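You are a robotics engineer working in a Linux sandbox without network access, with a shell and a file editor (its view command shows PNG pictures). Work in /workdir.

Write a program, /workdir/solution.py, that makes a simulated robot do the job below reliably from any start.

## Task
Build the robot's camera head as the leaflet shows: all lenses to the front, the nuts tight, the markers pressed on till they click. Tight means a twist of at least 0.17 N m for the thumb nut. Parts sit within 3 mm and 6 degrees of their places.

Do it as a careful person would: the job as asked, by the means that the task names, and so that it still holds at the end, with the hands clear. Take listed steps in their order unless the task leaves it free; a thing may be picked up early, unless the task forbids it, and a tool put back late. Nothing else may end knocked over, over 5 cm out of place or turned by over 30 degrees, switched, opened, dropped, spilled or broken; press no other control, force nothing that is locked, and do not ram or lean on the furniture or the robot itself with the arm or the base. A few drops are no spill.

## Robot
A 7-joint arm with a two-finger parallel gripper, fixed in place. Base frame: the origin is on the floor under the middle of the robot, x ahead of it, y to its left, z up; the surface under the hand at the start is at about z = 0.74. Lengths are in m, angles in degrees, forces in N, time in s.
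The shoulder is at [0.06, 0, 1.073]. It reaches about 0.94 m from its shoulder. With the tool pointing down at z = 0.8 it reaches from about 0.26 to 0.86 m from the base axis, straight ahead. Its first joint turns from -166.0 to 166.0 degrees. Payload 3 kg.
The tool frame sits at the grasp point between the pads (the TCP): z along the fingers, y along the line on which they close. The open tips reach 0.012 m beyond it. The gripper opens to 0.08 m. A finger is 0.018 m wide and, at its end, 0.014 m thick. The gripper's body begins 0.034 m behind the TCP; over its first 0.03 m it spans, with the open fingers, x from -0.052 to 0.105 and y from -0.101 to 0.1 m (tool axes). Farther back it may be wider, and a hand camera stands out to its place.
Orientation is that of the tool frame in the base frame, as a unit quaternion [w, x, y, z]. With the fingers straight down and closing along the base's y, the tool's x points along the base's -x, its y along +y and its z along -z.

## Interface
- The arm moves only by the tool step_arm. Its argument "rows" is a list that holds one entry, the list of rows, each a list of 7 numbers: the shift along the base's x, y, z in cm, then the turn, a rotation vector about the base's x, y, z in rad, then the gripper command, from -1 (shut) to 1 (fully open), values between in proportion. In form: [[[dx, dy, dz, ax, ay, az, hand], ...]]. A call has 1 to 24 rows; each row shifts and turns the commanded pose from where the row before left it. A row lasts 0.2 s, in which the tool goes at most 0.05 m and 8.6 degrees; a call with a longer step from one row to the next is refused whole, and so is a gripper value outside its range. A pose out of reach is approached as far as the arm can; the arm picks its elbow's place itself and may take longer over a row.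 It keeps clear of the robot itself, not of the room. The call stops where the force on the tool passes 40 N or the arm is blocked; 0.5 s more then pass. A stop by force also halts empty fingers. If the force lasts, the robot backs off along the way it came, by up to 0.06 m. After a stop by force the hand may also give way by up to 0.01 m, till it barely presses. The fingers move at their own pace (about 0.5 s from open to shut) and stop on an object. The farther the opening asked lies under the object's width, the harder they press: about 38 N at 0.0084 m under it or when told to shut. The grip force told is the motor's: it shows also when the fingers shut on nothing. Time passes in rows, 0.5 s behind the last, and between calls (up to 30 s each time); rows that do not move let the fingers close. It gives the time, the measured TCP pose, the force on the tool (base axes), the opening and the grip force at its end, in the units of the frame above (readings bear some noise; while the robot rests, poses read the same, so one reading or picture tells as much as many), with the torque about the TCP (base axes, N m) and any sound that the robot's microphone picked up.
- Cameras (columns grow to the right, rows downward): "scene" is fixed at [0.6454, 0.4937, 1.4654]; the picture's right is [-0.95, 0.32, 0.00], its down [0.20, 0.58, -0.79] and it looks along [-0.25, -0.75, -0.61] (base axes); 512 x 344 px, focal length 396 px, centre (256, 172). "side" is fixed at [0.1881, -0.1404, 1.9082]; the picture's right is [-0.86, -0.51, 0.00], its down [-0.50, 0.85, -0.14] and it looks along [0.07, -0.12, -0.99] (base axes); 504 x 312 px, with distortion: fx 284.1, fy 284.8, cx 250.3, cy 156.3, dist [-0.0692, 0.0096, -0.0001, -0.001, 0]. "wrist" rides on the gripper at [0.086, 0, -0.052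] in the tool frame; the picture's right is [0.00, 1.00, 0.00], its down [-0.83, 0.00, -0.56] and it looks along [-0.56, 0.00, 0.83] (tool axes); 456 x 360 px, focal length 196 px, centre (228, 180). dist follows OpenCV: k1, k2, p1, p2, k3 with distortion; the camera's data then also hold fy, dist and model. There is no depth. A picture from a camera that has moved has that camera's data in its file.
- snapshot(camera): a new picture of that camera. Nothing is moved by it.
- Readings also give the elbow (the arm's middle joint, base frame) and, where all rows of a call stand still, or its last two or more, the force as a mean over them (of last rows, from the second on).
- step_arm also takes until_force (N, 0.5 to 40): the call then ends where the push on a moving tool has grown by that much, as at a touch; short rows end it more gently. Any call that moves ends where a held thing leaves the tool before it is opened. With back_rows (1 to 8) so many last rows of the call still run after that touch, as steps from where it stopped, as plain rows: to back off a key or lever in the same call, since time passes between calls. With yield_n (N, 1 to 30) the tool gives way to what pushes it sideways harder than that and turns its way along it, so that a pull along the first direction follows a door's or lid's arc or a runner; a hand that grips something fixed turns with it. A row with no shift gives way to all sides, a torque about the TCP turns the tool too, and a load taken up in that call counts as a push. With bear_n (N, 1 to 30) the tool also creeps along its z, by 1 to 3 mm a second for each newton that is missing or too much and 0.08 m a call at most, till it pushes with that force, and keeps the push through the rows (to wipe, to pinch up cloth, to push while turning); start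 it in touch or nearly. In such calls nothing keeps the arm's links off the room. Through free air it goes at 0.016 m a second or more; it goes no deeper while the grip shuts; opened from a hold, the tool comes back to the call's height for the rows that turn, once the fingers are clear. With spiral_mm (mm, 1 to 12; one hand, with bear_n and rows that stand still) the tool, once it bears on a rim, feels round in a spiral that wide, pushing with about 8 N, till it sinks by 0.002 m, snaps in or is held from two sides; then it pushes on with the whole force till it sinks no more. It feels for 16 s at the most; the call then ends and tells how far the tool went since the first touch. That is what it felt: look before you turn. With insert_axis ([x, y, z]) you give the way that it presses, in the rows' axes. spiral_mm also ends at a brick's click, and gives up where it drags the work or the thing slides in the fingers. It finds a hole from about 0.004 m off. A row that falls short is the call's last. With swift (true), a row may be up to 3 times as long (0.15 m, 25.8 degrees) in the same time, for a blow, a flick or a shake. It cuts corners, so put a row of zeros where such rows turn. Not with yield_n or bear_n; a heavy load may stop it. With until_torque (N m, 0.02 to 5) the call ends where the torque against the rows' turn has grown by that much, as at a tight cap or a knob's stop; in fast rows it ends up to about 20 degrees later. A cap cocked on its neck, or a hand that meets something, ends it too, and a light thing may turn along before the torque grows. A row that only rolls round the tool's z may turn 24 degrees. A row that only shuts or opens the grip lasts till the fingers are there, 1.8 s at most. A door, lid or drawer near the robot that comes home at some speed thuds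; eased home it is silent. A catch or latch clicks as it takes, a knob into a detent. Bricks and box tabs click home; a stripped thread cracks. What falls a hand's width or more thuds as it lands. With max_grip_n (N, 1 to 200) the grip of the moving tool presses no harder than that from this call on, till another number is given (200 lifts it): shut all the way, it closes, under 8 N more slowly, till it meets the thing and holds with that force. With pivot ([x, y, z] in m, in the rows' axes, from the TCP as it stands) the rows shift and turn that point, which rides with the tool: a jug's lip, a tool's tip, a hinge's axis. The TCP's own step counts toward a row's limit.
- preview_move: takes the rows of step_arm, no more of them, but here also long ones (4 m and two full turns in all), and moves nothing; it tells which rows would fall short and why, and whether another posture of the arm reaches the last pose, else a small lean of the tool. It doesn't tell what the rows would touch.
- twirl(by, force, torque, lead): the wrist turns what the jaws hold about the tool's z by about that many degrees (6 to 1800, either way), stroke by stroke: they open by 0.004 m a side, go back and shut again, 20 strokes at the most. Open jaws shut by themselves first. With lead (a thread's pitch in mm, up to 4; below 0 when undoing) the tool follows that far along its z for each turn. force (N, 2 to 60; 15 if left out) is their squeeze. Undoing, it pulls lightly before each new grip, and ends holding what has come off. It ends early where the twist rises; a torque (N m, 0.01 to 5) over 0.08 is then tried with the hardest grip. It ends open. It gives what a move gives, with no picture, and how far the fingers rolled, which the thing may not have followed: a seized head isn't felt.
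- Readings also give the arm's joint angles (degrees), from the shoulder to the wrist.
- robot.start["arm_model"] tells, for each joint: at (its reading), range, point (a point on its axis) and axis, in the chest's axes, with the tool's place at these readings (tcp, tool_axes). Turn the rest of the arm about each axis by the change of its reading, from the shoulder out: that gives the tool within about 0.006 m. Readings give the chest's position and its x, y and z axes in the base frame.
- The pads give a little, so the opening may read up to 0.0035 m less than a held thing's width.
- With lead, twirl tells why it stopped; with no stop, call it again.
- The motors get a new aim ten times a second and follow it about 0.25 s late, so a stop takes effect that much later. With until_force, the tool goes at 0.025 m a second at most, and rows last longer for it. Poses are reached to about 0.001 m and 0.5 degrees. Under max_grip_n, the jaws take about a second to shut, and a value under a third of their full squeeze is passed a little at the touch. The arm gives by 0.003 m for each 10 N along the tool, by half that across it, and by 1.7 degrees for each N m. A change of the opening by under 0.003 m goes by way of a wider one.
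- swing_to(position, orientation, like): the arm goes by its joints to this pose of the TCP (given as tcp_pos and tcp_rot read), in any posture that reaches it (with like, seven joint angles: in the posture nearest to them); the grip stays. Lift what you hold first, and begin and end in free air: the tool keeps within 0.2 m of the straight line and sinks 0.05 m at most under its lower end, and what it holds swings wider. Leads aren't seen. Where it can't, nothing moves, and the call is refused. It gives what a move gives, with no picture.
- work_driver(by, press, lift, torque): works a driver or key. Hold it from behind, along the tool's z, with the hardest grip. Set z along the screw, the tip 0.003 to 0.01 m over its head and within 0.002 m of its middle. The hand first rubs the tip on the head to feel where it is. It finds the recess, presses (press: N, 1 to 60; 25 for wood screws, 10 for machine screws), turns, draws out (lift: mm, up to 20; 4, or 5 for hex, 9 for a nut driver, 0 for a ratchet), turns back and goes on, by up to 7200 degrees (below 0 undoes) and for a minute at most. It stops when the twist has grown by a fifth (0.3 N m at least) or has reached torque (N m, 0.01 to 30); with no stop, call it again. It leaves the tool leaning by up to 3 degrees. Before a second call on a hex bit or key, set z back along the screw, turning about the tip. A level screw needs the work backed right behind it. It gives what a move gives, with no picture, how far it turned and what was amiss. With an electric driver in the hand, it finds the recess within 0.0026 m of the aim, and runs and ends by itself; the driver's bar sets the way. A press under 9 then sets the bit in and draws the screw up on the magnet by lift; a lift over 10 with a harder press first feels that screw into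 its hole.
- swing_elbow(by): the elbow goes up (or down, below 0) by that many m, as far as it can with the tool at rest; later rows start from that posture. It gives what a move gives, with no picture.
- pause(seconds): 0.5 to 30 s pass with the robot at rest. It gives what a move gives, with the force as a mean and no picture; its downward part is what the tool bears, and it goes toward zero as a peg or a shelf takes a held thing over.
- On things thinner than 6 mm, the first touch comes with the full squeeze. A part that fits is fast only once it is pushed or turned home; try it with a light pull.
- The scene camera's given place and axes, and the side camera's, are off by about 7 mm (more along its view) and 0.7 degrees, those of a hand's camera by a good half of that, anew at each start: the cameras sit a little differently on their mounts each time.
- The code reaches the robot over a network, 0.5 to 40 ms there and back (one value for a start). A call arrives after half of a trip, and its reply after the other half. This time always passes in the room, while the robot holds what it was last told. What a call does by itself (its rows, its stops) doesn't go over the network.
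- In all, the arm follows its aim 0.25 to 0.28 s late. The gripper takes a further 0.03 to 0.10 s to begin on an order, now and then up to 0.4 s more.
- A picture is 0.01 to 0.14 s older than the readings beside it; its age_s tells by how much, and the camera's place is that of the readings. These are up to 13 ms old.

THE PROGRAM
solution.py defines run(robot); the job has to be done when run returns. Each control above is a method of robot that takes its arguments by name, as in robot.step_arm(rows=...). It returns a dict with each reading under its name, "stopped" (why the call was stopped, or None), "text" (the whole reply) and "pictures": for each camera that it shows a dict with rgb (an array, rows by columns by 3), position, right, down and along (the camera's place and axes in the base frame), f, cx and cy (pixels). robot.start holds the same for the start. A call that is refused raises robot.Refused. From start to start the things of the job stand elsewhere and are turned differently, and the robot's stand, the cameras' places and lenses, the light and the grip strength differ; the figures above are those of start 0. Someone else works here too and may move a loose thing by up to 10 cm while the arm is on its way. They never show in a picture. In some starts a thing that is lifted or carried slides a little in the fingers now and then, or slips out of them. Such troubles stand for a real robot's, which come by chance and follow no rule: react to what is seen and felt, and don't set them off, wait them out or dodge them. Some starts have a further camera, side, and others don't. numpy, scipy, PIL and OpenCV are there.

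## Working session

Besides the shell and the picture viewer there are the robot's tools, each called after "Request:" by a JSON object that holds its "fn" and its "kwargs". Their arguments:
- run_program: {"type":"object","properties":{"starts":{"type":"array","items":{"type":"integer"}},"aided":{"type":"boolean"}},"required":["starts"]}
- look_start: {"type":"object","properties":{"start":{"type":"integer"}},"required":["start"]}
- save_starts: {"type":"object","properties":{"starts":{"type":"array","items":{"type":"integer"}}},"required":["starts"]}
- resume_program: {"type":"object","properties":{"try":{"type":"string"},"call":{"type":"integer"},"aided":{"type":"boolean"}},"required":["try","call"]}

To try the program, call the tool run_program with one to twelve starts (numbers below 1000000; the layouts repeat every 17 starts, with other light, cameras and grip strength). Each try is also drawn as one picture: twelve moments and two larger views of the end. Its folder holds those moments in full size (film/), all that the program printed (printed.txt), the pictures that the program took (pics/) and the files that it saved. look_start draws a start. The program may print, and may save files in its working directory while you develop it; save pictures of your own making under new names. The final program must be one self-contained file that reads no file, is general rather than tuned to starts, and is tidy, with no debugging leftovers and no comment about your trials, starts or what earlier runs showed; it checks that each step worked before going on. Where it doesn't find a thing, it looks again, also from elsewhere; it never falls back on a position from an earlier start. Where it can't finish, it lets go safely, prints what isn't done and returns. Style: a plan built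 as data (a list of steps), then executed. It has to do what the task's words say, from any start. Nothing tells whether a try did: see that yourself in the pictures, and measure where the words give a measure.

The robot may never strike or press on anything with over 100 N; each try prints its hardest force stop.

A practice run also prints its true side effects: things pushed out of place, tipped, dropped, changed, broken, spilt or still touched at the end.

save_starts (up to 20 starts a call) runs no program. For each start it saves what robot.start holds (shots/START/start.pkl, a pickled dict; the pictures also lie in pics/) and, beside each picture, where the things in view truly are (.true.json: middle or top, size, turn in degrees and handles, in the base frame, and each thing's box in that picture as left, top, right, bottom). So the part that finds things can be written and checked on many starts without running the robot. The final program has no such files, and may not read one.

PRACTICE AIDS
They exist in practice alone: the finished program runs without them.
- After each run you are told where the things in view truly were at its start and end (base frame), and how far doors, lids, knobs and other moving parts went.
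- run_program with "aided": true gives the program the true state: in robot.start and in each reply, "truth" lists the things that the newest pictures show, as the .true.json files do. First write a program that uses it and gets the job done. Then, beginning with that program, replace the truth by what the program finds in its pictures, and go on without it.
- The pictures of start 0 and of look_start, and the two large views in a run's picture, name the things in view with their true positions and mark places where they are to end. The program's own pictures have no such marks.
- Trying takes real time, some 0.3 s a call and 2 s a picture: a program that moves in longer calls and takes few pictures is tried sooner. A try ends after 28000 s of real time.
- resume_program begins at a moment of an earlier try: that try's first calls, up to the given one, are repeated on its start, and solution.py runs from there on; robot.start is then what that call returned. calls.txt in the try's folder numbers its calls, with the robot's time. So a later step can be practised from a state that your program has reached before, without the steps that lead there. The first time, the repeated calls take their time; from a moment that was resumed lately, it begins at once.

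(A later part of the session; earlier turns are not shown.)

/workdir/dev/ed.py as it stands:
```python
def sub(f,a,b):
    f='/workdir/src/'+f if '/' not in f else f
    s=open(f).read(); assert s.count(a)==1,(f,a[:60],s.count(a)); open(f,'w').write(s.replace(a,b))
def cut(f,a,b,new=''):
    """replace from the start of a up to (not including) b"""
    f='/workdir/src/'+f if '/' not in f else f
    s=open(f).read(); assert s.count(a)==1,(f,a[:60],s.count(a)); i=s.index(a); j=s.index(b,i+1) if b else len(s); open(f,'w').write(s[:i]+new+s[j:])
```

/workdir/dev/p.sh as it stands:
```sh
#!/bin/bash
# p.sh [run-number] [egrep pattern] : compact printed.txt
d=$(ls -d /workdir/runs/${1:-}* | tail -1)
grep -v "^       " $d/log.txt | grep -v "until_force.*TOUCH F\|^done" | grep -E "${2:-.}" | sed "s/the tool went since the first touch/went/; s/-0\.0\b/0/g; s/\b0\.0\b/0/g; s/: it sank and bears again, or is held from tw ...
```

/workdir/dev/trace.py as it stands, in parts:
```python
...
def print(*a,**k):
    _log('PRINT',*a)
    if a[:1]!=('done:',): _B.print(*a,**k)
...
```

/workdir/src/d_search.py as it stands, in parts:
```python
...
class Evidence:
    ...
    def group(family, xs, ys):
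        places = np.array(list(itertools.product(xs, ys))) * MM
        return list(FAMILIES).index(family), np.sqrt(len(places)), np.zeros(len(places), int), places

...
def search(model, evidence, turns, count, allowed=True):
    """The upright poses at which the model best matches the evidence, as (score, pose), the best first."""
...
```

Request:
{"fn": "run_program", "kwargs": {"starts": [0,2,3,4,5,6,7,8,9,10,11,12], "aided": true}}

```text
start 0: the program ran to its end; ended at 1310 s after 437 calls; force stops 0; side effects: none; picture: runs/021_start0/film.png
truly, at the start (base frame, m): head base middle [0.41, -0.297, 0.793], turned -135.0 degrees; blue camera middle [0.52, -0.13, 0.756], turned -45.0 degrees; blue camera middle [0.589, -0.166, 0.756], turned -124.0 degrees; orange camera middle [0.766, -0.184, 0.757], turned -101.0 degrees; circuit board middle [0.48, 0.038, 0.751], turned 162.0 degrees; spacer middle [0.3, -0.264, 0.761], turned -115.0 degrees; spacer middle [0.5, -0.401, 0.761], turned 124.0 degrees; spacer middle [0.543, -0.197, 0.761], turned -118.0 degrees; spacer middle [0.308, -0.21, 0.761], turned 134.0 degrees; top plate middle [0.235, -0.539, 0.768], turned -125.0 degrees; depth sensor middle [0.107, -0.312, 0.753], turned -103.0 degrees; yellow lamp middle [0.238, -0.395, 0.755], turned 144.0 degrees; yellow lamp middle [0.121, -0.664, 0.755], turned 117.0 degrees; thumb nut middle [0.239, -0.209, 0.747], turned 134.0 degrees; thumb nut middle [0.188, -0.443, 0.747], turned -99.0 degrees; thumb nut middle [0.138, -0.498, 0.747], turned -158.0 degrees
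truly, at the end (base frame, m): head base middle [0.41, -0.3, 0.793], turned -135.0 degrees; blue camera middle [0.348, -0.325, 0.802], turned -135.0 degrees; blue camera middle [0.434, -0.237, 0.802], turned -134.0 degrees; orange camera middle [0.396, -0.286, 0.803], turned -135.0 degrees; circuit board middle [0.43, -0.319, 0.797], turned 45.0 degrees; spacer middle [0.312, -0.355, 0.807], turned -39.0 degrees; spacer middle [0.464, -0.201, 0.807], turned -131.0 degrees; spacer middle [0.357, -0.4, 0.807], turned -42.0 degrees; spacer middle [0.508, -0.246, 0.807], turned -113.0 degrees; top plate middle [0.409, -0.301, 0.836], turned -135.0 degrees; depth sensor middle [0.398, -0.295, 0.85], turned -135.0 degrees; yellow lamp middle [0.349, -0.36, 0.849], turned -134.0 degrees; yellow lamp middle [0.467, -0.24, 0.849], turned -135.0 degrees; thumb nut middle [0.357, -0.4, 0.844], turned -116.0 degrees; thumb nut middle [0.463, -0.201, 0.841], turned 43.0 degrees; thumb nut middle [0.311, -0.355, 0.841], turned -101.0 degrees
END at 1310 s

start 2: the program ran to its end; ended at 1376 s after 437 calls; force stops 0; side effects: none; picture: runs/021_start2/film.png
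truly, at the start (base frame, m): head base middle [0.442, 0.537, 0.793], turned -32.0 degrees; blue camera middle [0.328, 0.69, 0.756], turned -50.0 degrees; blue camera middle [0.269, 0.754, 0.756], turned -79.0 degrees; orange camera middle [0.212, 0.84, 0.757], turned -20.0 degrees; circuit board middle [0.031, 0.765, 0.751], turned 87.0 degrees; spacer middle [0.129, 0.455, 0.761], turned 87.0 degrees; spacer middle [0.285, 0.505, 0.761], turned -62.0 degrees; spacer middle [0.179, 0.428, 0.761], turned 51.0 degrees; spacer middle [0.063, 0.585, 0.761], turned -20.0 degrees; top plate middle [0.644, 0.332, 0.768], turned -56.0 degrees; depth sensor middle [0.328, 0.391, 0.753], turned -173.0 degrees; yellow lamp middle [0.578, 0.058, 0.755], turned -28.0 degrees; yellow lamp middle [0.423, 0.313, 0.755], turned -66.0 degrees; thumb nut middle [0.353, 0.306, 0.747], turned -100.0 degrees; thumb nut middle [0.507, 0.304, 0.747], turned 31.0 degrees; thumb nut middle [0.536, 0.255, 0.747], turned -62.0 degrees
truly, at the end (base frame, m): head base middle [0.441, 0.535, 0.793], turned -33.0 degrees; blue camera middle [0.479, 0.48, 0.802], turned -33.0 degrees; blue camera middle [0.375, 0.547, 0.802], turned -33.0 degrees; orange camera middle [0.43, 0.519, 0.803], turned -34.0 degrees; circuit board middle [0.457, 0.559, 0.797], turned 147.0 degrees; spacer middle [0.367, 0.621, 0.807], turned -78.0 degrees; spacer middle [0.515, 0.451, 0.807], turned 115.0 degrees; spacer middle [0.333, 0.567, 0.807], turned -116.0 degrees; spacer middle [0.549, 0.505, 0.807], turned 157.0 degrees; top plate middle [0.441, 0.535, 0.836], turned -33.0 degrees; depth sensor middle [0.435, 0.526, 0.847], turned -33.0 degrees; yellow lamp middle [0.511, 0.487, 0.849], turned -33.0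 degrees; yellow lamp middle [0.37, 0.579, 0.849], turned -33.0 degrees; thumb nut middle [0.368, 0.621, 0.841], turned 71.0 degrees; thumb nut middle [0.549, 0.504, 0.841], turned 155.0 degrees; thumb nut middle [0.515, 0.45, 0.841], turned 92.0 degrees
END at 1376 s

start 3: the program ran to its end; ended at 1359 s after 444 calls; force stops 0; side effects: none; picture: runs/021_start3/film.png
truly, at the start (base frame, m): head base middle [0.481, 0.376, 0.793], turned 37.0 degrees; blue camera middle [0.413, 0.508, 0.756], turned 19.0 degrees; blue camera middle [0.284, 0.615, 0.756], turned -106.0 degrees; orange camera middle [0.42, 0.656, 0.757], turned -71.0 degrees; circuit board middle [0.183, 0.649, 0.751], turned 3.0 degrees; spacer middle [0.293, 0.303, 0.761], turned -148.0 degrees; spacer middle [0.477, 0.579, 0.761], turned -161.0 degrees; spacer middle [0.15, 0.49, 0.761], turned -125.0 degrees; spacer middle [0.476, 0.706, 0.761], turned 79.0 degrees; top plate middle [0.779, 0.227, 0.768], turned -54.0 degrees; depth sensor middle [0.595, 0.261, 0.753], turned -34.0 degrees; yellow lamp middle [0.563, 0.059, 0.755], turned 50.0 degrees; yellow lamp middle [0.763, 0.106, 0.755], turned -23.0 degrees; thumb nut middle [0.459, 0.159, 0.747], turned -25.0 degrees; thumb nut middle [0.523, 0.13, 0.747], turned -13.0 degrees; thumb nut middle [0.534, 0.21, 0.747], turned -80.0 degrees
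truly, at the end (base frame, m): head base middle [0.48, 0.374, 0.793], turned 37.0 degrees; blue camera middle [0.447, 0.315, 0.802], turned 37.0 degrees; blue camera middle [0.546, 0.39, 0.802], turned 37.0 degrees; orange camera middle [0.493, 0.359, 0.803], turned 37.0 degrees; circuit board middle [0.464, 0.397, 0.797], turned 37.0 degrees; spacer middle [0.414, 0.283, 0.807], turned 24.0 degrees; spacer middle [0.586, 0.415, 0.807], turned 6.0 degrees; spacer middle [0.375, 0.335, 0.807], turned 62.0 degrees; spacer middle [0.547, 0.465, 0.807], turned -106.0 degrees; top plate middle [0.48, 0.374, 0.836], turned 37.0 degrees; depth sensor middle [0.487, 0.365, 0.847], turned 37.0 degrees; yellow lamp middle [0.415, 0.322, 0.849], turned 37.0 degrees; yellow lamp middle [0.548, 0.423, 0.849], turned 37.0 degrees; thumb nut middle [0.547, 0.465, 0.841], turned 123.0 degrees; thumb nut middle [0.414, 0.284, 0.841], turned 140.0 degrees; thumb nut middle [0.586, 0.414, 0.841], turned 113.0 degrees
END at 1359 s

start 4: the program ran to its end; ended at 277 s after 152 calls; force stops 0; side effects: none; picture: runs/021_start4/film.png
truly, at the start (base frame, m): head base middle [0.487, 0.016, 0.793], turned 177.0 degrees; blue camera middle [0.604, 0.165, 0.756], turned -66.0 degrees; blue camera middle [0.621, 0.334, 0.756], turned 117.0 degrees; orange camera middle [0.564, 0.44, 0.757], turned -78.0 degrees; circuit board middle [0.516, 0.315, 0.751], turned -86.0 degrees; spacer middle [0.334, 0.17, 0.761], turned 148.0 degrees; spacer middle [0.72, 0.363, 0.761], turned -147.0 degrees; spacer middle [0.451, 0.125, 0.761], turned -158.0 degrees; spacer middle [0.4, 0.535, 0.761], turned 53.0 degrees; top plate middle [0.584, -0.246, 0.768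], turned -84.0 degrees; depth sensor middle [0.312, 0.005, 0.753], turned 78.0 degrees; yellow lamp middle [0.342, -0.126, 0.755], turned 114.0 degrees; yellow lamp middle [0.422, -0.294, 0.755], turned 168.0 degrees; thumb nut middle [0.407, -0.095, 0.747], turned -92.0 degrees; thumb nut middle [0.468, -0.152, 0.747], turned -58.0 degrees; thumb nut middle [0.339, -0.173, 0.747], turned -74.0 degrees
truly, at the end (base frame, m): head base middle [0.487, 0.017, 0.793], turned 178.0 degrees; blue camera middle [0.425, 0.046, 0.802], turned 177.0 degrees; blue camera middle [0.55, 0.041, 0.802], turned 177.0 degrees; orange camera middle [0.487, 0.036, 0.803], turned 177.0 degrees; circuit board middle [0.486, -0.012, 0.797], turned -3.0 degrees; spacer middle [0.33, 0.167, 0.761], turned 139.0 degrees; spacer middle [0.596, 0.044, 0.807], turned -14.0 degrees; spacer middle [0.451, 0.125, 0.761], turned -158.0 degrees; spacer middle [0.4, 0.535, 0.761], turned 53.0 degrees; top plate middle [0.584, -0.246, 0.768], turned -84.0 degrees; depth sensor middle [0.312, 0.005, 0.753], turned 78.0 degrees; yellow lamp middle [0.342, -0.126, 0.755], turned 114.0 degrees; yellow lamp middle [0.422, -0.294, 0.755], turned 168.0 degrees; thumb nut middle [0.407, -0.095, 0.747], turned -92.0 degrees; thumb nut middle [0.468, -0.152, 0.747], turned -58.0 degrees; thumb nut middle [0.339, -0.173, 0.747], turned -74.0 degrees
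MISHAP the arm could not swing there in step 5

start 5: the program ran to its end; ended at 1406 s after 443 calls; force stops 0; side effects: none; picture: runs/021_start5/film.png
truly, at the start (base frame, m): head base middle [0.541, 0.379, 0.793], turned -46.0 degrees; blue camera middle [0.375, 0.506, 0.756], turned -58.0 degrees; blue camera middle [0.482, 0.577, 0.756], turned -94.0 degrees; orange camera middle [0.281, 0.545, 0.757], turned -10.0 degrees; circuit board middle [0.275, 0.713, 0.751], turned 49.0 degrees; spacer middle [0.176, 0.426, 0.761], turned 74.0 degrees; spacer middle [0.318, 0.588, 0.761], turned 44.0 degrees; spacer middle [0.568, 0.509, 0.761], turned -85.0 degrees; spacer middle [0.476, 0.24, 0.761], turned -140.0 degrees; top plate middle [0.818, 0.179, 0.768], turned -39.0 degrees; depth sensor middle [0.803, -0.023, 0.753], turned 141.0 degrees; yellow lamp middle [0.497, 0.153, 0.755], turned -64.0 degrees; yellow lamp middle [0.557, 0.185, 0.755], turned -12.0 degrees; thumb nut middle [0.527, 0.221, 0.747], turned -22.0 degrees; thumb nut middle [0.654, 0.174, 0.747], turned -12.0 degrees; thumb nut middle [0.642, 0.066, 0.747], turned -10.0 degrees
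truly, at the end (base frame, m): head base middle [0.541, 0.378, 0.793], turned -46.0 degrees; blue camera middle [0.48, 0.404, 0.802], turned -46.0 degrees; blue camera middle [0.565, 0.315, 0.802], turned -46.0 degrees; orange camera middle [0.527, 0.364, 0.803], turned -46.0 degrees; circuit board middle [0.562, 0.397, 0.797], turned 134.0 degrees; spacer middle [0.49, 0.478, 0.807], turned -107.0 degrees; spacer middle [0.593, 0.278, 0.807], turned -156.0 degrees; spacer middle [0.639, 0.323, 0.807], turned 82.0 degrees; spacer middle [0.443, 0.434, 0.807], turned 40.0 degrees; top plate middle [0.542, 0.378, 0.836], turned -46.0 degrees; depth sensor middle [0.534, 0.37, 0.847], turned -46.0 degrees; yellow lamp middle [0.483, 0.438, 0.849], turned -46.0 degrees; yellow lamp middle [0.599, 0.317, 0.849], turned -46.0 degrees; thumb nut middle [0.639, 0.322, 0.841], turned 85.0 degrees; thumb nut middle [0.443, 0.434, 0.841], turned 103.0 degrees; thumb nut middle [0.593, 0.278, 0.841], turned 125.0 degrees
END at 1406 s

start 6: the program ran to its end; ended at 117 s after 84 calls; force stops 0; side effects: none; picture: runs/021_start6/film.png
truly, at the start (base frame, m): head base middle [0.601, 0.408, 0.793], turned -128.0 degrees; blue camera middle [0.546, 0.595, 0.756], turned 120.0 degrees; blue camera middle [0.519, 0.494, 0.756], turned -43.0 degrees; orange camera middle [0.478, 0.731, 0.757], turned -69.0 degrees; circuit board middle [0.214, 0.57, 0.751], turned -124.0 degrees; spacer middle [0.287, 0.531, 0.761], turned -89.0 degrees; spacer middle [0.367, 0.711, 0.761], turned -32.0 degrees; spacer middle [0.4, 0.663, 0.761], turned 100.0 degrees; spacer middle [0.373, 0.515, 0.761], turned -130.0 degrees; top plate middle [0.861,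 0.205, 0.768], turned -49.0 degrees; depth sensor middle [0.459, 0.244, 0.753], turned -44.0 degrees; yellow lamp middle [0.72, -0.047, 0.755], turned -165.0 degrees; yellow lamp middle [0.761, 0.372, 0.755], turned 163.0 degrees; thumb nut middle [0.645, 0.22, 0.747], turned 61.0 degrees; thumb nut middle [0.563, 0.153, 0.747], turned 66.0 degrees; thumb nut middle [0.727, 0.104, 0.747], turned -32.0 degrees
truly, at the end (base frame, m): head base middle [0.601, 0.408, 0.793], turned -128.0 degrees; blue camera middle [0.546, 0.595, 0.756], turned 120.0 degrees; blue camera middle [0.486, 0.539, 0.755], turned -127.0 degrees; orange camera middle [0.478, 0.731, 0.757], turned -69.0 degrees; circuit board middle [0.214, 0.57, 0.751], turned -124.0 degrees; spacer middle [0.287, 0.531, 0.761], turned -89.0 degrees; spacer middle [0.367, 0.711, 0.761], turned -32.0 degrees; spacer middle [0.4, 0.663, 0.761], turned 100.0 degrees; spacer middle [0.373, 0.515, 0.761], turned -130.0 degrees; top plate middle [0.861, 0.205, 0.768], turned -49.0 degrees; depth sensor middle [0.459, 0.244, 0.753], turned -44.0 degrees; yellow lamp middle [0.72, -0.047, 0.755], turned -165.0 degrees; yellow lamp middle [0.761, 0.372, 0.755], turned 163.0 degrees; thumb nut middle [0.645, 0.22, 0.747], turned 61.0 degrees; thumb nut middle [0.563, 0.153, 0.747], turned 66.0 degrees; thumb nut middle [0.727, 0.104, 0.747], turned -32.0 degrees
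MISHAP the hand was stopped as it rose in step 0

start 7: the program ran to its end; ended at 1371 s after 442 calls; force stops 0; side effects: none; picture: runs/021_start7/film.png
truly, at the start (base frame, m): head base middle [0.501, 0.398, 0.793], turned 149.0 degrees; blue camera middle [0.413, 0.588, 0.756], turned -43.0 degrees; blue camera middle [0.372, 0.621, 0.756], turned -37.0 degrees; orange camera middle [0.324, 0.682, 0.757], turned 68.0 degrees; circuit board middle [0.261, 0.769, 0.751], turned -5.0 degrees; spacer middle [0.422, 0.687, 0.761], turned -48.0 degrees; spacer middle [0.304, 0.485, 0.769], turned 172.0 degrees; spacer middle [0.22, 0.388, 0.761], turned -67.0 degrees; spacer middle [0.213, 0.664, 0.761], turned 43.0 degrees; top plate middle [0.742, 0.198, 0.768], turned -58.0 degrees; depth sensor middle [0.34, 0.248, 0.753], turned 125.0 degrees; yellow lamp middle [0.487, 0.209, 0.755], turned -18.0 degrees; yellow lamp middle [0.571, 0.149, 0.755], turned -97.0 degrees; thumb nut middle [0.535, 0.192, 0.747], turned -60.0 degrees; thumb nut middle [0.474, 0.151, 0.747], turned -21.0 degrees; thumb nut middle [0.555, 0.022, 0.747], turned -63.0 degrees
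truly, at the end (base frame, m): head base middle [0.501, 0.397, 0.793], turned 149.0 degrees; blue camera middle [0.461, 0.452, 0.802], turned 149.0 degrees; blue camera middle [0.568, 0.389, 0.802], turned 150.0 degrees; orange camera middle [0.512, 0.414, 0.803], turned 149.0 degrees; circuit board middle [0.487, 0.374, 0.797], turned 149.0 degrees; spacer middle [0.578, 0.315, 0.807], turned 115.0 degrees; spacer middle [0.391, 0.425, 0.807], turned 5.0 degrees; spacer middle [0.424, 0.48, 0.807], turned 127.0 degrees; spacer middle [0.611, 0.37, 0.807], turned -121.0 degrees; top plate middle [0.5, 0.397, 0.836], turned 149.0 degrees; depth sensor middle [0.506, 0.406, 0.847], turned 149.0 degrees; yellow lamp middle [0.573, 0.355, 0.849], turned 149.0 degrees; yellow lamp middle [0.429, 0.441, 0.849], turned 150.0 degrees; thumb nut middle [0.392, 0.425, 0.841], turned 71.0 degrees; thumb nut middle [0.577, 0.315, 0.841], turned 124.0 degrees; thumb nut middle [0.61, 0.37, 0.841], turned 56.0 degrees
END at 1371 s

start 8: the program ran to its end; ended at 1395 s after 438 calls; force stops 0; side effects: none; picture: runs/021_start8/film.png
truly, at the start (base frame, m): head base middle [0.435, 0.415, 0.793], turned -42.0 degrees; blue camera middle [0.342, 0.604, 0.756], turned -47.0 degrees; blue camera middle [0.393, 0.722, 0.756], turned -34.0 degrees; orange camera middle [0.246, 0.748, 0.757], turned 152.0 degrees; circuit board middle [0.271, 0.566, 0.751], turned -69.0 degrees; spacer middle [0.427, 0.604, 0.761], turned 115.0 degrees; spacer middle [0.235, 0.36, 0.761], turned 103.0 degrees; spacer middle [0.244, 0.309, 0.761], turned 39.0 degrees; spacer middle [0.103, 0.6, 0.761], turned -177.0 degrees; top plate middle [0.665, 0.258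, 0.768], turned -45.0 degrees; depth sensor middle [0.568, 0.243, 0.753], turned -47.0 degrees; yellow lamp middle [0.322, 0.325, 0.755], turned 154.0 degrees; yellow lamp middle [0.637, 0.175, 0.755], turned -50.0 degrees; thumb nut middle [0.368, 0.219, 0.747], turned 137.0 degrees; thumb nut middle [0.492, 0.149, 0.747], turned 74.0 degrees; thumb nut middle [0.512, 0.236, 0.747], turned -63.0 degrees
truly, at the end (base frame, m): head base middle [0.434, 0.413, 0.793], turned -41.0 degrees; blue camera middle [0.369, 0.433, 0.802], turned -41.0 degrees; blue camera middle [0.462, 0.351, 0.802], turned -42.0 degrees; orange camera middle [0.421, 0.398, 0.803], turned -41.0 degrees; circuit board middle [0.452, 0.433, 0.797], turned -41.0 degrees; spacer middle [0.374, 0.508, 0.807], turned -43.0 degrees; spacer middle [0.494, 0.318, 0.807], turned -89.0 degrees; spacer middle [0.331, 0.46, 0.807], turned -123.0 degrees; spacer middle [0.536, 0.366, 0.807], turned -8.0 degrees; top plate middle [0.433, 0.412, 0.836], turned -41.0 degrees; depth sensor middle [0.426, 0.404, 0.847], turned -41.0 degrees; yellow lamp middle [0.496, 0.356, 0.849], turned -41.0 degrees; yellow lamp middle [0.369, 0.467, 0.849], turned -41.0 degrees; thumb nut middle [0.494, 0.318, 0.841], turned -76.0 degrees; thumb nut middle [0.373, 0.508, 0.841], turned -106.0 degrees; thumb nut middle [0.536, 0.366, 0.841], turned 52.0 degrees
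END at 1395 s

start 9: the program ran to its end; ended at 787 s after 267 calls; force stops 0; side effects: ch nut1 is still touched; picture: runs/021_start9/film.png
truly, at the start (base frame, m): head base middle [0.091, 0.548, 0.793], turned -179.0 degrees; blue camera middle [-0.064, 0.531, 0.756], turned 179.0 degrees; blue camera middle [-0.083, 0.643, 0.756], turned -4.0 degrees; orange camera middle [-0.209, 0.53, 0.757], turned -16.0 degrees; circuit board middle [0.184, 0.36, 0.751], turned -75.0 degrees; spacer middle [-0.339, 0.582, 0.761], turned -143.0 degrees; spacer middle [-0.264, 0.427, 0.761], turned 23.0 degrees; spacer middle [-0.293, 0.292, 0.761], turned -167.0 degrees; spacer middle [0.078, 0.313, 0.761], turned 160.0 degrees; top plate middle [0.457, 0.539, 0.768], turned -6.0 degrees; depth sensor middle [0.32, 0.303, 0.753], turned 164.0 degrees; yellow lamp middle [0.325, 0.751, 0.755], turned 150.0 degrees; yellow lamp middle [0.452, 0.293, 0.755], turned 168.0 degrees; thumb nut middle [0.255, 0.445, 0.747], turned 71.0 degrees; thumb nut middle [0.374, 0.441, 0.747], turned -31.0 degrees; thumb nut middle [0.447, 0.447, 0.747], turned -145.0 degrees
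truly, at the end (base frame, m): head base middle [0.092, 0.548, 0.793], turned -179.0 degrees; blue camera middle [0.03, 0.574, 0.802], turned -179.0 degrees; blue camera middle [0.153, 0.575, 0.802], turned -179.0 degrees; orange camera middle [0.092, 0.567, 0.803], turned -179.0 degrees; circuit board middle [0.093, 0.52, 0.797], turned 1.0 degrees; spacer middle [0.2, 0.518, 0.807], turned 69.0 degrees; spacer middle [-0.017, 0.578, 0.807], turned -111.0 degrees; spacer middle [-0.016, 0.514, 0.807], turned 60.0 degrees; spacer middle [0.199, 0.582, 0.807], turned 26.0 degrees; top plate middle [0.092, 0.549, 0.836], turned -179.0 degrees; depth sensor middle [0.32, 0.303, 0.753], turned 164.0 degrees; yellow lamp middle [0.325, 0.751, 0.755], turned 150.0 degrees; yellow lamp middle [0.452, 0.293, 0.755], turned 168.0 degrees; thumb nut middle [0.255, 0.445, 0.747], turned 71.0 degrees; thumb nut middle [0.375, 0.442, 0.782], turned -31.0 degrees; thumb nut middle [0.2, 0.518, 0.841], turned 39.0 degrees
MISHAP there is no clear way in step 11

start 10: the program ran to its end; ended at 1422 s after 451 calls; force stops 0; side effects: none; picture: runs/021_start10/film.png
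truly, at the start (base frame, m): head base middle [0.316, 0.42, 0.793], turned 29.0 degrees; blue camera middle [0.267, 0.647, 0.756], turned -25.0 degrees; blue camera middle [0.195, 0.691, 0.756], turned 18.0 degrees; orange camera middle [0.285, 0.771, 0.757], turned 46.0 degrees; circuit board middle [0.037, 0.73, 0.751], turned -55.0 degrees; spacer middle [0.169, 0.784, 0.761], turned -118.0 degrees; spacer middle [-0.015, 0.555, 0.761], turned -140.0 degrees; spacer middle [0.213, 0.267, 0.761], turned 171.0 degrees; spacer middle [0.223, 0.593, 0.761], turned 53.0 degrees; top plate middle [0.551, 0.251, 0.768], turned -22.0 degrees; depth sensor middle [0.349, 0.136, 0.753], turned -5.0 degrees; yellow lamp middle [0.601, 0.041, 0.755], turned -145.0 degrees; yellow lamp middle [0.519, 0.011, 0.755], turned -63.0 degrees; thumb nut middle [0.274, 0.206, 0.747], turned -66.0 degrees; thumb nut middle [0.359, 0.24, 0.747], turned -47.0 degrees; thumb nut middle [0.441, 0.166, 0.747], turned -51.0 degrees
truly, at the end (base frame, m): head base middle [0.316, 0.419, 0.793], turned 29.0 degrees; blue camera middle [0.384, 0.425, 0.802], turned 29.0 degrees; blue camera middle [0.275, 0.366, 0.802], turned 29.0 degrees; orange camera middle [0.326, 0.401, 0.803], turned 29.0 degrees; circuit board middle [0.303, 0.444, 0.797], turned 28.0 degrees; spacer middle [0.426, 0.444, 0.807], turned 45.0 degrees; spacer middle [0.395, 0.5, 0.807], turned 52.0 degrees; spacer middle [0.237, 0.34, 0.807], turned -9.0 degrees; spacer middle [0.206, 0.396, 0.807], turned -98.0 degrees; top plate middle [0.317, 0.419, 0.836], turned 29.0 degrees; depth sensor middle [0.322, 0.409, 0.847], turned 29.0 degrees; yellow lamp middle [0.244, 0.377, 0.849], turned 29.0 degrees;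 yellow lamp middle [0.391, 0.458, 0.849], turned 29.0 degrees; thumb nut middle [0.237, 0.34, 0.841], turned -22.0 degrees; thumb nut middle [0.426, 0.443, 0.841], turned 138.0 degrees; thumb nut middle [0.396, 0.499, 0.841], turned 113.0 degrees
END at 1422 s

start 11: the program ran to its end; ended at 1342 s after 437 calls; force stops 0; side effects: none; picture: runs/021_start11/film.png
truly, at the start (base frame, m): head base middle [0.403, 0.445, 0.793], turned -45.0 degrees; blue camera middle [0.333, 0.621, 0.756], turned -58.0 degrees; blue camera middle [0.292, 0.682, 0.756], turned -34.0 degrees; orange camera middle [0.186, 0.74, 0.757], turned -28.0 degrees; circuit board middle [0.235, 0.37, 0.751], turned 17.0 degrees; spacer middle [0.221, 0.661, 0.761], turned -152.0 degrees; spacer middle [0.102, 0.448, 0.761], turned -62.0 degrees; spacer middle [0.344, 0.312, 0.761], turned 77.0 degrees; spacer middle [0.52, 0.537, 0.761], turned 45.0 degrees; top plate middle [0.629, 0.301, 0.768], turned -40.0 degrees; depth sensor middle [0.391, 0.204, 0.753], turned 137.0 degrees; yellow lamp middle [0.619, 0.068, 0.755], turned -20.0 degrees; yellow lamp middle [0.528, 0.21, 0.755], turned 176.0 degrees; thumb nut middle [0.38, 0.293, 0.747], turned -42.0 degrees; thumb nut middle [0.459, 0.249, 0.747], turned 118.0 degrees; thumb nut middle [0.443, 0.088, 0.747], turned -40.0 degrees
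truly, at the end (base frame, m): head base middle [0.402, 0.445, 0.793], turned -45.0 degrees; blue camera middle [0.428, 0.382, 0.802], turned -45.0 degrees; blue camera middle [0.34, 0.469, 0.802], turned -45.0 degrees; orange camera middle [0.388, 0.43, 0.803], turned -45.0 degrees; circuit board middle [0.422, 0.465, 0.797], turned 135.0 degrees; spacer middle [0.304, 0.497, 0.807], turned 44.0 degrees; spacer middle [0.348, 0.543, 0.807], turned 129.0 degrees; spacer middle [0.457, 0.346, 0.807], turned -108.0 degrees; spacer middle [0.501, 0.391, 0.807], turned -135.0 degrees; top plate middle [0.402, 0.444, 0.836], turned -45.0 degrees; depth sensor middle [0.394, 0.437, 0.847], turned -45.0 degrees; yellow lamp middle [0.46, 0.384, 0.849], turned -45.0 degrees; yellow lamp middle [0.341, 0.502, 0.849], turned -45.0 degrees; thumb nut middle [0.502, 0.391, 0.841], turned 75.0 degrees; thumb nut middle [0.303, 0.498, 0.841], turned -14.0 degrees; thumb nut middle [0.348, 0.543, 0.841], turned 134.0 degrees
END at 1342 s

start 12: the program ran to its end; ended at 61 s after 39 calls; force stops 0; side effects: none; picture: runs/021_start12/film.png
truly, at the start (base frame, m): head base middle [0.403, 0.445, 0.793], turned -45.0 degrees; blue camera middle [0.24, 0.57, 0.756], turned -72.0 degrees; blue camera middle [0.291, 0.716, 0.756], turned -77.0 degrees; orange camera middle [0.107, 0.661, 0.757], turned -12.0 degrees; circuit board middle [0.29, 0.291, 0.751], turned 163.0 degrees; spacer middle [0.332, 0.354, 0.761], turned -98.0 degrees; spacer middle [0.092, 0.725, 0.761], turned -162.0 degrees; spacer middle [0.242, 0.684, 0.761], turned -16.0 degrees; spacer middle [0.139, 0.569, 0.761], turned 66.0 degrees; top plate middle [0.648, 0.262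, 0.768], turned -44.0 degrees; depth sensor middle [0.376, 0.198, 0.753], turned -40.0 degrees; yellow lamp middle [0.525, 0.528, 0.755], turned -56.0 degrees; yellow lamp middle [0.691, 0.371, 0.755], turned -55.0 degrees; thumb nut middle [0.501, 0.227, 0.747], turned -134.0 degrees; thumb nut middle [0.451, 0.145, 0.747], turned -59.0 degrees; thumb nut middle [0.502, 0.294, 0.747], turned -45.0 degrees
truly, at the end (base frame, m): head base middle [0.403, 0.445, 0.793], turned -45.0 degrees; blue camera middle [0.152, 0.611, 0.756], turned -73.0 degrees; blue camera middle [0.291, 0.716, 0.756], turned -77.0 degrees; orange camera middle [0.107, 0.661, 0.757], turned -12.0 degrees; circuit board middle [0.29, 0.291, 0.751], turned 163.0 degrees; spacer middle [0.332, 0.354, 0.761], turned -98.0 degrees; spacer middle [0.092, 0.725, 0.761], turned -162.0 degrees; spacer middle [0.242, 0.684, 0.761], turned -16.0 degrees; spacer middle [0.139, 0.569, 0.761], turned 66.0 degrees; top plate middle [0.648, 0.262, 0.768], turned -44.0 degrees; depth sensor middle [0.376, 0.198, 0.753], turned -40.0 degrees; yellow lamp middle [0.525, 0.528, 0.755], turned -56.0 degrees; yellow lamp middle [0.691, 0.371, 0.755], turned -55.0 degrees; thumb nut middle [0.501, 0.227, 0.747], turned -134.0 degrees; thumb nut middle [0.451, 0.145, 0.747], turned -59.0 degrees; thumb nut middle [0.502, 0.294, 0.747], turned -45.0 degrees
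MISHAP the blue camera is not to be seen in step 0
```

```bash
cd /workdir
for s in 4 6 9 12; do echo "== $s"; dev/p.sh 021_start$s . 250 | grep -v "^  File\|^ [a-z~^]\|^Trace" | tail -12; done; grep -h "TRUTH\|truth?" runs/021_*/log.txt | wc -l; grep "TRUTH\|truth?" runs/021_*/log.txt | cut -c9-150 | head -40
```

```text
== 4
 148 274.0 picked spacer cost 2 lean 0 w 13.7 local [1.2 0.4 36.4|179.8 0 -105.0] hold [-0.3 -1.8 1.9|3.1 -0.9 0]
 150 276.9 CALL swing_to {'position': [0.4678451664760063, 0.09838287196239254, 0.8876717385767972], 'orientation': [0.06261207902434515, 0.9458677013058597, -0.3184376052841114, 0.003392746312122026], 'like': [-9.598648511895831, -0.4148475728036942
 150 276.9 SWING False [467.8 98.4 887.7|173.3 -2.7 -37.1] [ -10. -0. 24. 150. -11. 34. -119.] [ 26. -17. 4. 168. 0. 30. -52.]
 150 276.9 MISHAP the arm could not swing there
 File "solution.py", line 1604, in run
 File "solution.py", line 1513, in run
 File "solution.py", line 1554, in g
 File "solution.py", line 1471, in fit_part
 File "solution.py", line 1416, in line_up
 File "solution.py", line 1229, in travel
<run_path>.Mishap: the arm could not swing there
 150 276.9 TRUTH spacer [0.33, 0.167, 0.761] yaw 139.0 tilt 0 off 120
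== 6
 80 113.4 match blue camera [38] q 0.76 e 182 d [0.3 0.1 0.1|0.2 -1.2 -0.1] 
 81 114.8 picked blue camera cost 5 lean 0 w 55.4 local [0.1 -10.8 23.4|180.0 -0.1 0] hold [-0.3 -0.1 -0.1|-0.2 1.2 0.1]
 82 116.6 CALL step_arm {} | stopped in row 6: the held thing left the tool F [-0.6, -0.5, 1.0] T [0.04, -0.04, 0] z 868.8 w 0
 82 116.6 MISHAP the hand was stopped as it rose
 File "solution.py", line 1604, in run
 File "solution.py", line 1513, in run
 File "solution.py", line 1554, in g
 File "solution.py", line 1471, in fit_part
 File "solution.py", line 1416, in line_up
 File "solution.py", line 1227, in travel
<run_path>.Mishap: the hand was stopped as it rose
 82 116.6 TRUTH blue camera [0.486, 0.539, 0.755] yaw -127.0 tilt 90 off 82
== 9
 259 782.2 match thumb nut [62] q 0.89 e 73 d [-0.4 0.2 0|0 0 0] 
 263 785.8 match thumb nut [63] q 0.84 e 59 d [0.5 -0.1 0|0 0 0] 
 263 785.8 match thumb nut [63] q 0.84 e 59 d [0.1 -0.3 0.2|-0.1 0 0] 
 264 787.2 picked thumb nut cost 4 lean 0 w 23.0 local [-0.1 0 18.7|179.9 0.1 -75.0] hold [-0.1 0.3 -0.2|0.1 0 0]
 264 787.2 MISHAP there is no clear way
 File "solution.py", line 1604, in run
 File "solution.py", line 1513, in run
 File "solution.py", line 1554, in g
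 File "solution.py", line 1471, in fit_part
 File "solution.py", line 1416, in line_up
 File "solution.py", line 1224, in travel
<run_path>.Mishap: there is no clear way
== 12
 37 61.0 match blue camera [17] q 0.00 e -127 d [-1.0 -0.1 0|0 0 11.9] 
 37 61.0 MISHAP the blue camera is not to be seen
 File "solution.py", line 1604, in run
 File "solution.py", line 1513, in run
 File "solution.py", line 1554, in g
 File "solution.py", line 1469, in fit_part
 File "solution.py", line 1554, in g
 File "solution.py", line 1353, in pick
 File "solution.py", line 1353, in <genexpr>
 File "solution.py", line 1376, in hover_over
 File "solution.py", line 1319, in follow
<run_path>.Mishap: the blue camera is not to be seen
7
_start0/log.txt: 291 1035.3   TRUTH spacer [0.312, -0.355, 0.807] yaw -39.0 tilt 0 off 7
_start0/log.txt: 291 1035.3   TRUTH spacer [0.357, -0.4, 0.807] yaw -42.0 tilt 0 off 6
_start12/log.txt:  36   61.0   TRUTH blue camera [0.152, 0.611, 0.756] yaw -73.0 tilt 0 off 68
_start4/log.txt: 150  276.9   TRUTH spacer [0.33, 0.167, 0.761] yaw 139.0 tilt 0 off 120
_start5/log.txt: 271  912.2   TRUTH yellow lamp [0.611, 0.22, 0.755] yaw -13.0 tilt 0 off 65
_start6/log.txt:  82  116.6   TRUTH blue camera [0.486, 0.539, 0.755] yaw -127.0 tilt 90 off 82
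_start7/log.txt:  62  103.3   TRUTH orange camera [0.261, 0.71, 0.757] yaw 76.0 tilt 0 off 69
```

```bash
cd /workdir && grep -h "^ 150" runs/021_start4/log.txt | head -1 | cut -c240-700; tail -8 runs/021_start4/calls.txt | cut -c1-200; echo; dev/p.sh 021_start4 . 200 | grep -B8 "^ 148" | head -12; echo == 6;  tail -6 runs/021_start6/calls.txt | cut -c1-250; echo == 5; dev/p.sh 021_start5 . 160 | grep -A8 TRUTH | head -12; echo == 7; dev/p.sh 021_start7 . 160 | grep -A6 TRUTH; echo == 0;  dev/p.sh 021_start0 "twirl|STEP (9|1[0-3])|lower|bear" 330 | sed -n '/STEP 9/,/STEP 13/p' | sed "s/CALL twirl {[^}]*}//; s/CALL step_arm//"
```

```text
48475728036942, 24.370170201199926, 149.9903341651811, -10.69810905200346, 34.49299737969304, -118.97962356639545]} | heard: thud stopped: the held thing left the tool F [1.9, 0.3, -0.2] T [-0.03, 0.1, 0.0] z 895.0 w 0.0
145 271.7 s step_arm
146 272.6 s step_arm
147 272.6 s snapshot
148 274.0 s step_arm
149 275.7 s step_arm
150 276.9 s swing_to
151 276.9 s snapshot
152 276.9 s snapshot

 135 256.9 CALL step_arm {'bear_n': 8, 'spiral_mm': 4} | went: [-0.0011, -0.0018, -0.0591] stopped in row 8 SANK F [0.4, -0.7, 0.8] T [0.02, 0.02, -0.02] z 821.4 w 14.5
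 136 257.9 lower short 0.00 F [-0.4, -0.6, 0.4] off [-1.0 1.1 0|-0.3 -0.2 0]
 139 260.8 match base [39] q 0.63 e 52 d [0 0.5 0|0 0 0] 
 139 260.8 PRINT done: front left spacer
 139 260.8 STEP 5 back left spacer
 143 269.3 match spacer [40] q 0.69 e 49 d [1.6 0.2 0|0 0 0] 
 147 272.6 match spacer [41] q 0.68 e 37 d [-1.1 0.3 0|0 0 0] 
 147 272.6 match spacer [41] q 0.75 e 44 d [0.3 1.7 -2.0|-3.1 0.9 0] 
 148 274.0 picked spacer cost 2 lean 0 w 13.7 local [1.2 0.4 36.4|179.8 0 -105.0] hold [-0.3 -1.8 1.9|3.1 -0.9 0]
== 6
79 113.4 s step_arm
80 113.4 s snapshot
81 114.8 s step_arm
82 116.6 s step_arm
83 116.6 s snapshot
84 116.7 s snapshot
== 5
 271 912.2 TRUTH yellow lamp [0.611, 0.22, 0.755] yaw -13.0 tilt 0 off 65
 272 912.2 match thumb nut [67] q 0.87 e 67 d [-0.3 0.1 0|0 0 0] 
 276 915.6 match thumb nut [68] q 0.78 e 45 d [0.6 0.2 0|0 0 0] 
 276 915.6 match thumb nut [68] q 0.78 e 45 d [0 -0.1 0.1|0.2 -0.1 0] 
 277 917.0 picked thumb nut cost 4 lean 0 w 21.9 local [-0.2 -0.2 18.9|179.8 -0.2 -90.0] hold [0 0.1 -0.1|-0.2 0.1 0]
 280 922.7 match thumb nut [69] q 0.89 e 48 d [-0.4 0.9 -0.1|-0.1 0 0] 
 280 922.7 match top plate [69] q 0.70 e 218 d [0.3 -0.5 0|0 0 0.2] 
 282 925.8 lower short 5.70 F [0.3, 3.3, -1.4] off [0.4 0.5 5.7|-0.1 0.1 0.1]
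 283 987.6 CALL twirl {'by': 1800, 'force': 15, 'torque': 0.25, 'lead': 1.0} | fingers rolled: 1210.0 strokes: 7 F [-0.5, 0.5, 0.1] T [-0.02, 0.01, -0.01] z 855
== 7
 62 103.3 TRUTH orange camera [0.261, 0.71, 0.757] yaw 76.0 tilt 0 off 69
 63 103.3 match orange camera [24] q 0.00 e -118 d [1.1 -0.3 0|0 0 -4.4] 
 65 105.5 match orange camera [25] q 0.94 e 146 d [0.1 -0.3 0|0 0 0] 
 65 105.5 match orange camera [25] q 0.94 e 146 d [0 0 0|0 0 0] 
 65 105.5 match orange camera [25] q 0.37 e -6 d [0.7 0.7 0|0 0 -1.9] 
 65 105.5 match orange camera [25] q 0.54 e 66 d [0 0.2 0|0 0 -0.1] 
 65 105.5 match orange camera [25] q 0.32 e -24 d [-0.8 -0.1 0|0 0 -0.2] 
== 0
 206 348.4 STEP 9 front left thumb nut
 219 369.4 lower short 10.90 F [-0.2, 0.9, 0.7] off [-0.2 0.9 10.9|0 0.1 -0.2]
 220 372.5  {'bear_n': 6, 'spiral_mm': 3} | went: [0.0012, 0.0011, -0.0053] stopped in row 8 SANK F [0.7, 0.2, -0.7] T [0.01, -0.03, 0.01] z 859.2 w 21.6
 221 435.9  | fingers rolled: 1200.0 strokes: 7 F [1.1, -0.2, 0.6] T [-0.04, 0.01, -0.01] z 856.2 w 35.1
 223 495.9  | fingers rolled: 900.0 strokes: 6 F [-0.4, -0.8, 0.1] T [0, 0.05, 0.03] z 854.3 w 35.1
 225 519.6  | fingers rolled: 100.0 strokes: 3 stopped: the twist at the wrist rose to the torque asked for F [-0.1, 0.3, -0.7] T [-0.01, 0.03, 0.02] z 854.2 w 34.5
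 228 522.3 STEP 10 back left thumb nut
 242 543.5 lower short 5.70 F [0.8, 1.4, -0.5] off [0.2 -1.0 5.7|0 0 0.2]
 243 604.7  | fingers rolled: 1130.0 strokes: 7 F [-0.2, -0.3, -0.3] T [-0.05, -0.01, -0.01] z 856.9 w 34.9
 245 675.1  | fingers rolled: 1080.0 strokes: 7 F [1.1, 0.2, 0.2] T [-0.03, -0.02, 0] z 854.4 w 35.3
 247 721.4  | fingers rolled: 257.0 strokes: 5 stopped: the twist at the wrist rose to the torque asked for F [-0.7, 0.2, 0.2] T [-0.02, -0.02, 0.01] z 855.5 w 36.7
 250 724.0 STEP 11 front right thumb nut
 263 743.4 lower short 10.50 F [-0.2, 2.2, 1.4] off [-0.6 0.2 10.5|-0.1 0 0.1]
 264 748.6  {'bear_n': 6, 'spiral_mm': 3} | went: [-0.0006, 0.0008, -0.0001] stopped in row 8 SANK F [-0.3, -1.0, 0.5] T [0.02, 0.02, -0.12] z 859.2 w 22.4
 265 810.1  | fingers rolled: 1090.0 strokes: 7 F [0, -0.5, -0.2] T [0, -0.01, -0.01] z 855.9 w 36.2
 267 879.9  | fingers rolled: 1090.0 strokes: 7 F [-0.4, -0.6, 0.2] T [0, -0.01, 0.01] z 854.0 w 35.2
 269 892.4  | fingers rolled: 2.0 strokes: 2 stopped: the twist at the wrist rose to the torque asked for F [-0.1, -0.3, 0] T [-0.01, -0.02, 0] z 853.8 w 35.4
 272 895.1 STEP 12 back right thumb nut
 286 916.8 lower short 5.89 F [0.1, -0.2, 0.7] off [0.6 -0.4 5.9|0 -0.5 0.1]
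 287 980.4  | fingers rolled: 1060.0 strokes: 7 F [-0.6, -0.1, -0.2] T [-0.02, -0.04, 0.01] z 862.1 w 36.5
 289 1032.9  | fingers rolled: 312.0 strokes: 5 stopped: the grip shut on nothing F [0, 0.5, 0.6] T [0.01, -0.01, -0.03] z 864.0 w 0.1
 292 1035.3 STEP 13 left short marker
```

```bash
cd /workdir && for s in 0 2 3 5 7 8 9 10 11; do echo -n "s$s: "; grep "'by': 1800" runs/021_start$s/log.txt | sed -E 's/.*rolled: ([0-9]+)\.0 strokes: ([0-9]+)( stopped: the (twist|grip))?.* z ([0-9.]+) w.*/\1\/\5\4/' | sed 's/twist/T |/' | tr '\n' ' '; echo; done; echo; for s in 0 2 3 5 7 8 10 11; do echo "s$s"; dev/p.sh 021_start$s "STEP|lower|bear|picked" 150 | sed -n '/STEP 17/,/STEP 18/p' | grep -v STEP | cut -c12-; done; grep -h SWING runs/021*/log.txt | cut -c1-140 | head
```

```text
s0: 1200/856.2 900/854.3 100/854.2T | 1130/856.9 1080/854.4 257/855.5T | 1090/855.9 1090/854.0 2/853.8T | 1060/862.1 312/864.0grip 
s2: 1170/855.0 900/852.2 124/852.0T | 1210/855.2 930/852.9 399/852.6T | 1210/855.3 930/852.5 195/852.8T | 1200/855.7 900/853.7 113/853.7T | 
s3: 1200/855.0 984/852.5T | 1090/856.8 1080/853.4 256/854.2T | 1100/856.3 1045/852.2T | 1210/855.5 900/852.9 111/853.2T | 
s5: 1180/855.8 1060/854.1T | 1210/854.6 977/851.1T | 1210/854.7 1080/853.3 404/853.9T | 1210/855.4 1090/852.7 443/853.4T | 
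s7: 1190/856.2 1080/854.3 365/854.3T | 1210/855.5 1090/852.5 132/852.7T | 1210/855.0 1055/851.7T | 1210/854.7 940/853.8 210/853.6T | 
s8: 1180/855.9 900/854.8 318/855.0T | 1210/856.2 920/853.9 136/854.0T | 1210/855.0 930/853.5 395/854.9T | 1190/855.4 1080/853.8 222/854.0T | 
s9: 1210/855.8 920/854.2 229/855.3T | 900/855.7 900/852.7 327/853.0T | 
s10: 1210/854.9 1090/852.0 1/852.0T | 1120/855.1 970/852.2 85/851.4T | 920/856.0 900/853.4 402/852.8T | 1210/854.8 930/853.1 748/852.1T | 
s11: 940/854.9 900/853.6 327/852.3T | 1210/853.9 910/852.1 241/851.6T | 1210/855.9 930/853.7 247/853.1T | 1200/855.2 900/853.2 135/853.2T | 

s0
 picked depth sensor cost 23 lean 12 w 23.3 local [41.5 0.3 22.1|179.6 12.0 0.2] hold [0.1 -0.1 -0.7|0.1 -0.8 0.2]
 lower short 4.85 F [-0.1, -0.1, -0.6] off [0.3 1.3 4.7|0.1 0.2 0]
 CALL step_arm {'bear_n': 8, 'spiral_mm': 4} | went: [0.0016, -0.0024, -0.0021] F [1.3, -1.5, 8.0] T [0.09, -0.15, -0.03] z 868.6 w 23.3
 lower short 1.04 F [0.1, 0.2, -0.6] off [0.1 3.4 0|0.2 -0.6 0.5]
s2
 picked depth sensor cost 17 lean 12 w 23.1 local [-7.2 0.2 29.0|179.8 -11.9 0.1] hold [-0.1 0.1 -0.6|0 0.1 0]
 lower short 0.47 F [-0.1, -0.4, 0] off [-0.2 0.3 0.4|-0.1 0.3 0]
s3
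 picked depth sensor cost 19 lean 12 w 23.3 local [-7.5 0.4 27.7|179.9 -11.9 0.2] hold [-0.1 0 -0.2|0 0.2 0]
 lower short 2.30 F [0.9, -0.8, -0.3] off [0.2 -0.1 2.4|-0.2 0.1 0.3]
 CALL step_arm {'bear_n': 8, 'spiral_mm': 4} | went: [-0.0009, -0.001, 0.0002] stopped in row 8 SANK F [-0.1, 0.4, 1.8] T [-0.01, 0.06, 0.0
 lower short -0.06 F [-0.3, -1.1, 0.9] off [-0.6 -0.4 0.1|0.1 -0.1 0.1]
s5
 picked depth sensor cost 17 lean 12 w 23.5 local [-5.6 -0.6 29.4|-179.9 -12.2 0.2] hold [0.4 0 0.7|0 -0.7 0]
 lower short 0.02 F [-0.7, 0.4, 0.2] off [0.4 1.3 -0.4|-0.1 0.2 0.3]
s7
 picked depth sensor cost 17 lean 12 w 23.4 local [5.1 0.2 29.2|-179.9 -12.1 179.9] hold [0 0.1 -0.3|0.2 0.4 0.1]
 lower short 0.15 F [-0.4, -0.2, 0.3] off [0.6 0.4 0|0.1 -0.1 0]
s8
 picked depth sensor cost 21 lean 12 w 23.5 local [-7.4 0.1 28.5|-180.0 -12.6 0] hold [-0.1 0 -0.4|0 -0.2 -0.1]
 lower short -0.17 F [-0.6, -0.3, 0.4] off [-0.1 0.8 -0.4|-0.2 0.2 -0.3]
s10
 picked depth sensor cost 21 lean 12 w 23.4 local [27.5 -0.3 35.6|179.6 12.0 179.4] hold [0 0 -0.2|0.1 -0.4 0]
 lower short 4.09 F [-0.4, 0.5, -1.6] off [1.3 1.6 3.8|0.1 0 -0.3]
 CALL step_arm {'bear_n': 8, 'spiral_mm': 4} | went: [-0.0015, -0.0005, -0.0029] stopped in row 8 SANK F [0, 0.4, 1.4] T [-0.05, 0.03, 0.07
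 lower short 0.01 F [-1.2, 0, 2.0] off [-0.8 0.8 -0.2|0.1 -0.1 -0.1]
s11
 picked depth sensor cost 20 lean 12 w 23.3 local [-7.8 -0.2 29.8|180.0 -12.2 0] hold [0 0.1 -0.3|0 -0.2 -0.1]
 lower short 0.07 F [0.2, -0.5, -0.4] off [-0.7 1.2 -0.3|-0.2 0 0.2]
  21   26.3   SWING True [419.6 -237.6 889.4|180.0 15.0 79.8] [-103.   -3.   71.  153.  -27.   25.   93.] [-91.  -2.  58. 152. -30.  26.  95
 122  206.7   SWING True [463.8 -197.3 906.7|179.9 -0.0 -74.8] [ -51.   -0.   25.  147.   -0.   33. -131.] [ -41.   -0.   15.  147.   -0.   
 158  265.9   SWING True [311.2 -351.1 907.6|180.0 0.1 -135.1] [-53.  -3.  -2. 150.   0.  33. -99.] [-43.  -3. -11. 150.  -1.  33. -98.]
 229  526.0   SWING True [94.1 -424.9 878.9|180.0 0.0 135.0] [-85.   1.  -0. 152.   0.  28. -40.] [-60.   1. -25. 152.   1.  28. -42.]
 403 1240.5   SWING True [466.8 -239.7 951.5|-179.9 -6.0 -134.4] [ -2.  -2. -28. 140. -10.  44. -68.] [-10.  -2. -19. 140.  -9.  44. -68.]
  50   79.7   SWING True [274.5 366.1 883.6|179.8 -0.2 -149.9] [109.  -0. -49. 152.   0.  29.  29.] [100.  -0. -41. 152.  -0.  29.  30.]
 257  588.3   SWING True [207.0 397.3 887.8|-179.8 -0.1 88.3] [ 135.   -2.  -66.  152.   -4.   29. -196.] [ 125.   -2.  -56.  152.   -2.   2
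 372 1272.0   SWING True [323.3 443.2 986.8|-179.9 0.0 148.5] [ 62.   1.  -3. 131.  -0.  48.  91.] [ 70.   1. -11. 131.   0.  48.  90.]
 419 1364.2   SWING True [459.9 273.2 955.9|180.0 -3.5 -57.1] [ 30.  -1.   5. 139.  -5.  43. -84.] [ 20.  -1.  15. 139.  -4.  43. -84.]
 100  154.4   SWING True [235.1 369.8 871.2|180.0 0.0 -73.0] [ 65.  -0.   0. 155.   0.  25. -42.] [ 53.  -0.  11. 155.   0.  25. -42.]
```

```bash
cd /workdir && python - <<'E'
import re,glob,collections,numpy as np
# in-hand matches at line_up (the match right after a 'picked' line's next look), and insertion statistics
for s in (0,2,3,4,5,7,8,9,10,11):
    L=open(f'runs/021_start{s}/log.txt').read().split('\n'); out=[]; sp=0; low=[]
    for i,l in enumerate(L):
        if 'picked' in l:
            name=re.search(r'picked (.*) cost',l).group(1); hold=np.array(list(map(float,re.search(r'hold \[(.*)\]',l).group(1).replace('|',' ').split())))
            m=next((x for x in L[i+1:i+6] if 'match '+name in x),None)
            if m:
                d=np.array(list(map(float,re.search(r'd \[(.*)\]',m).group(1).replace('|',' ').split())))+hold
                if np.abs(d[:3]).max()>1.2 or np.abs(d[3:]).max()>2.5: out.append('%s %s q%s'%(name,np.round(d,1),re.search(r'q (\S+)',m).group(1)))
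        if 'spiral' in l: sp+=1
        m=re.search(r'match (.*) \[.*q (\S+) e',l)
        if m and float(m.group(2))<.5 and m.group(1) in('base','top plate'): low.append(m.group(1)[0]+m.group(2))
    print(s,'spirals',sp,'; '.join(out),'| low',' '.join(low))
E
```

```text
Traceback (most recent call last):
  File "<stdin>", line 10, in <module>
ValueError: could not convert string to float: '32]'
```

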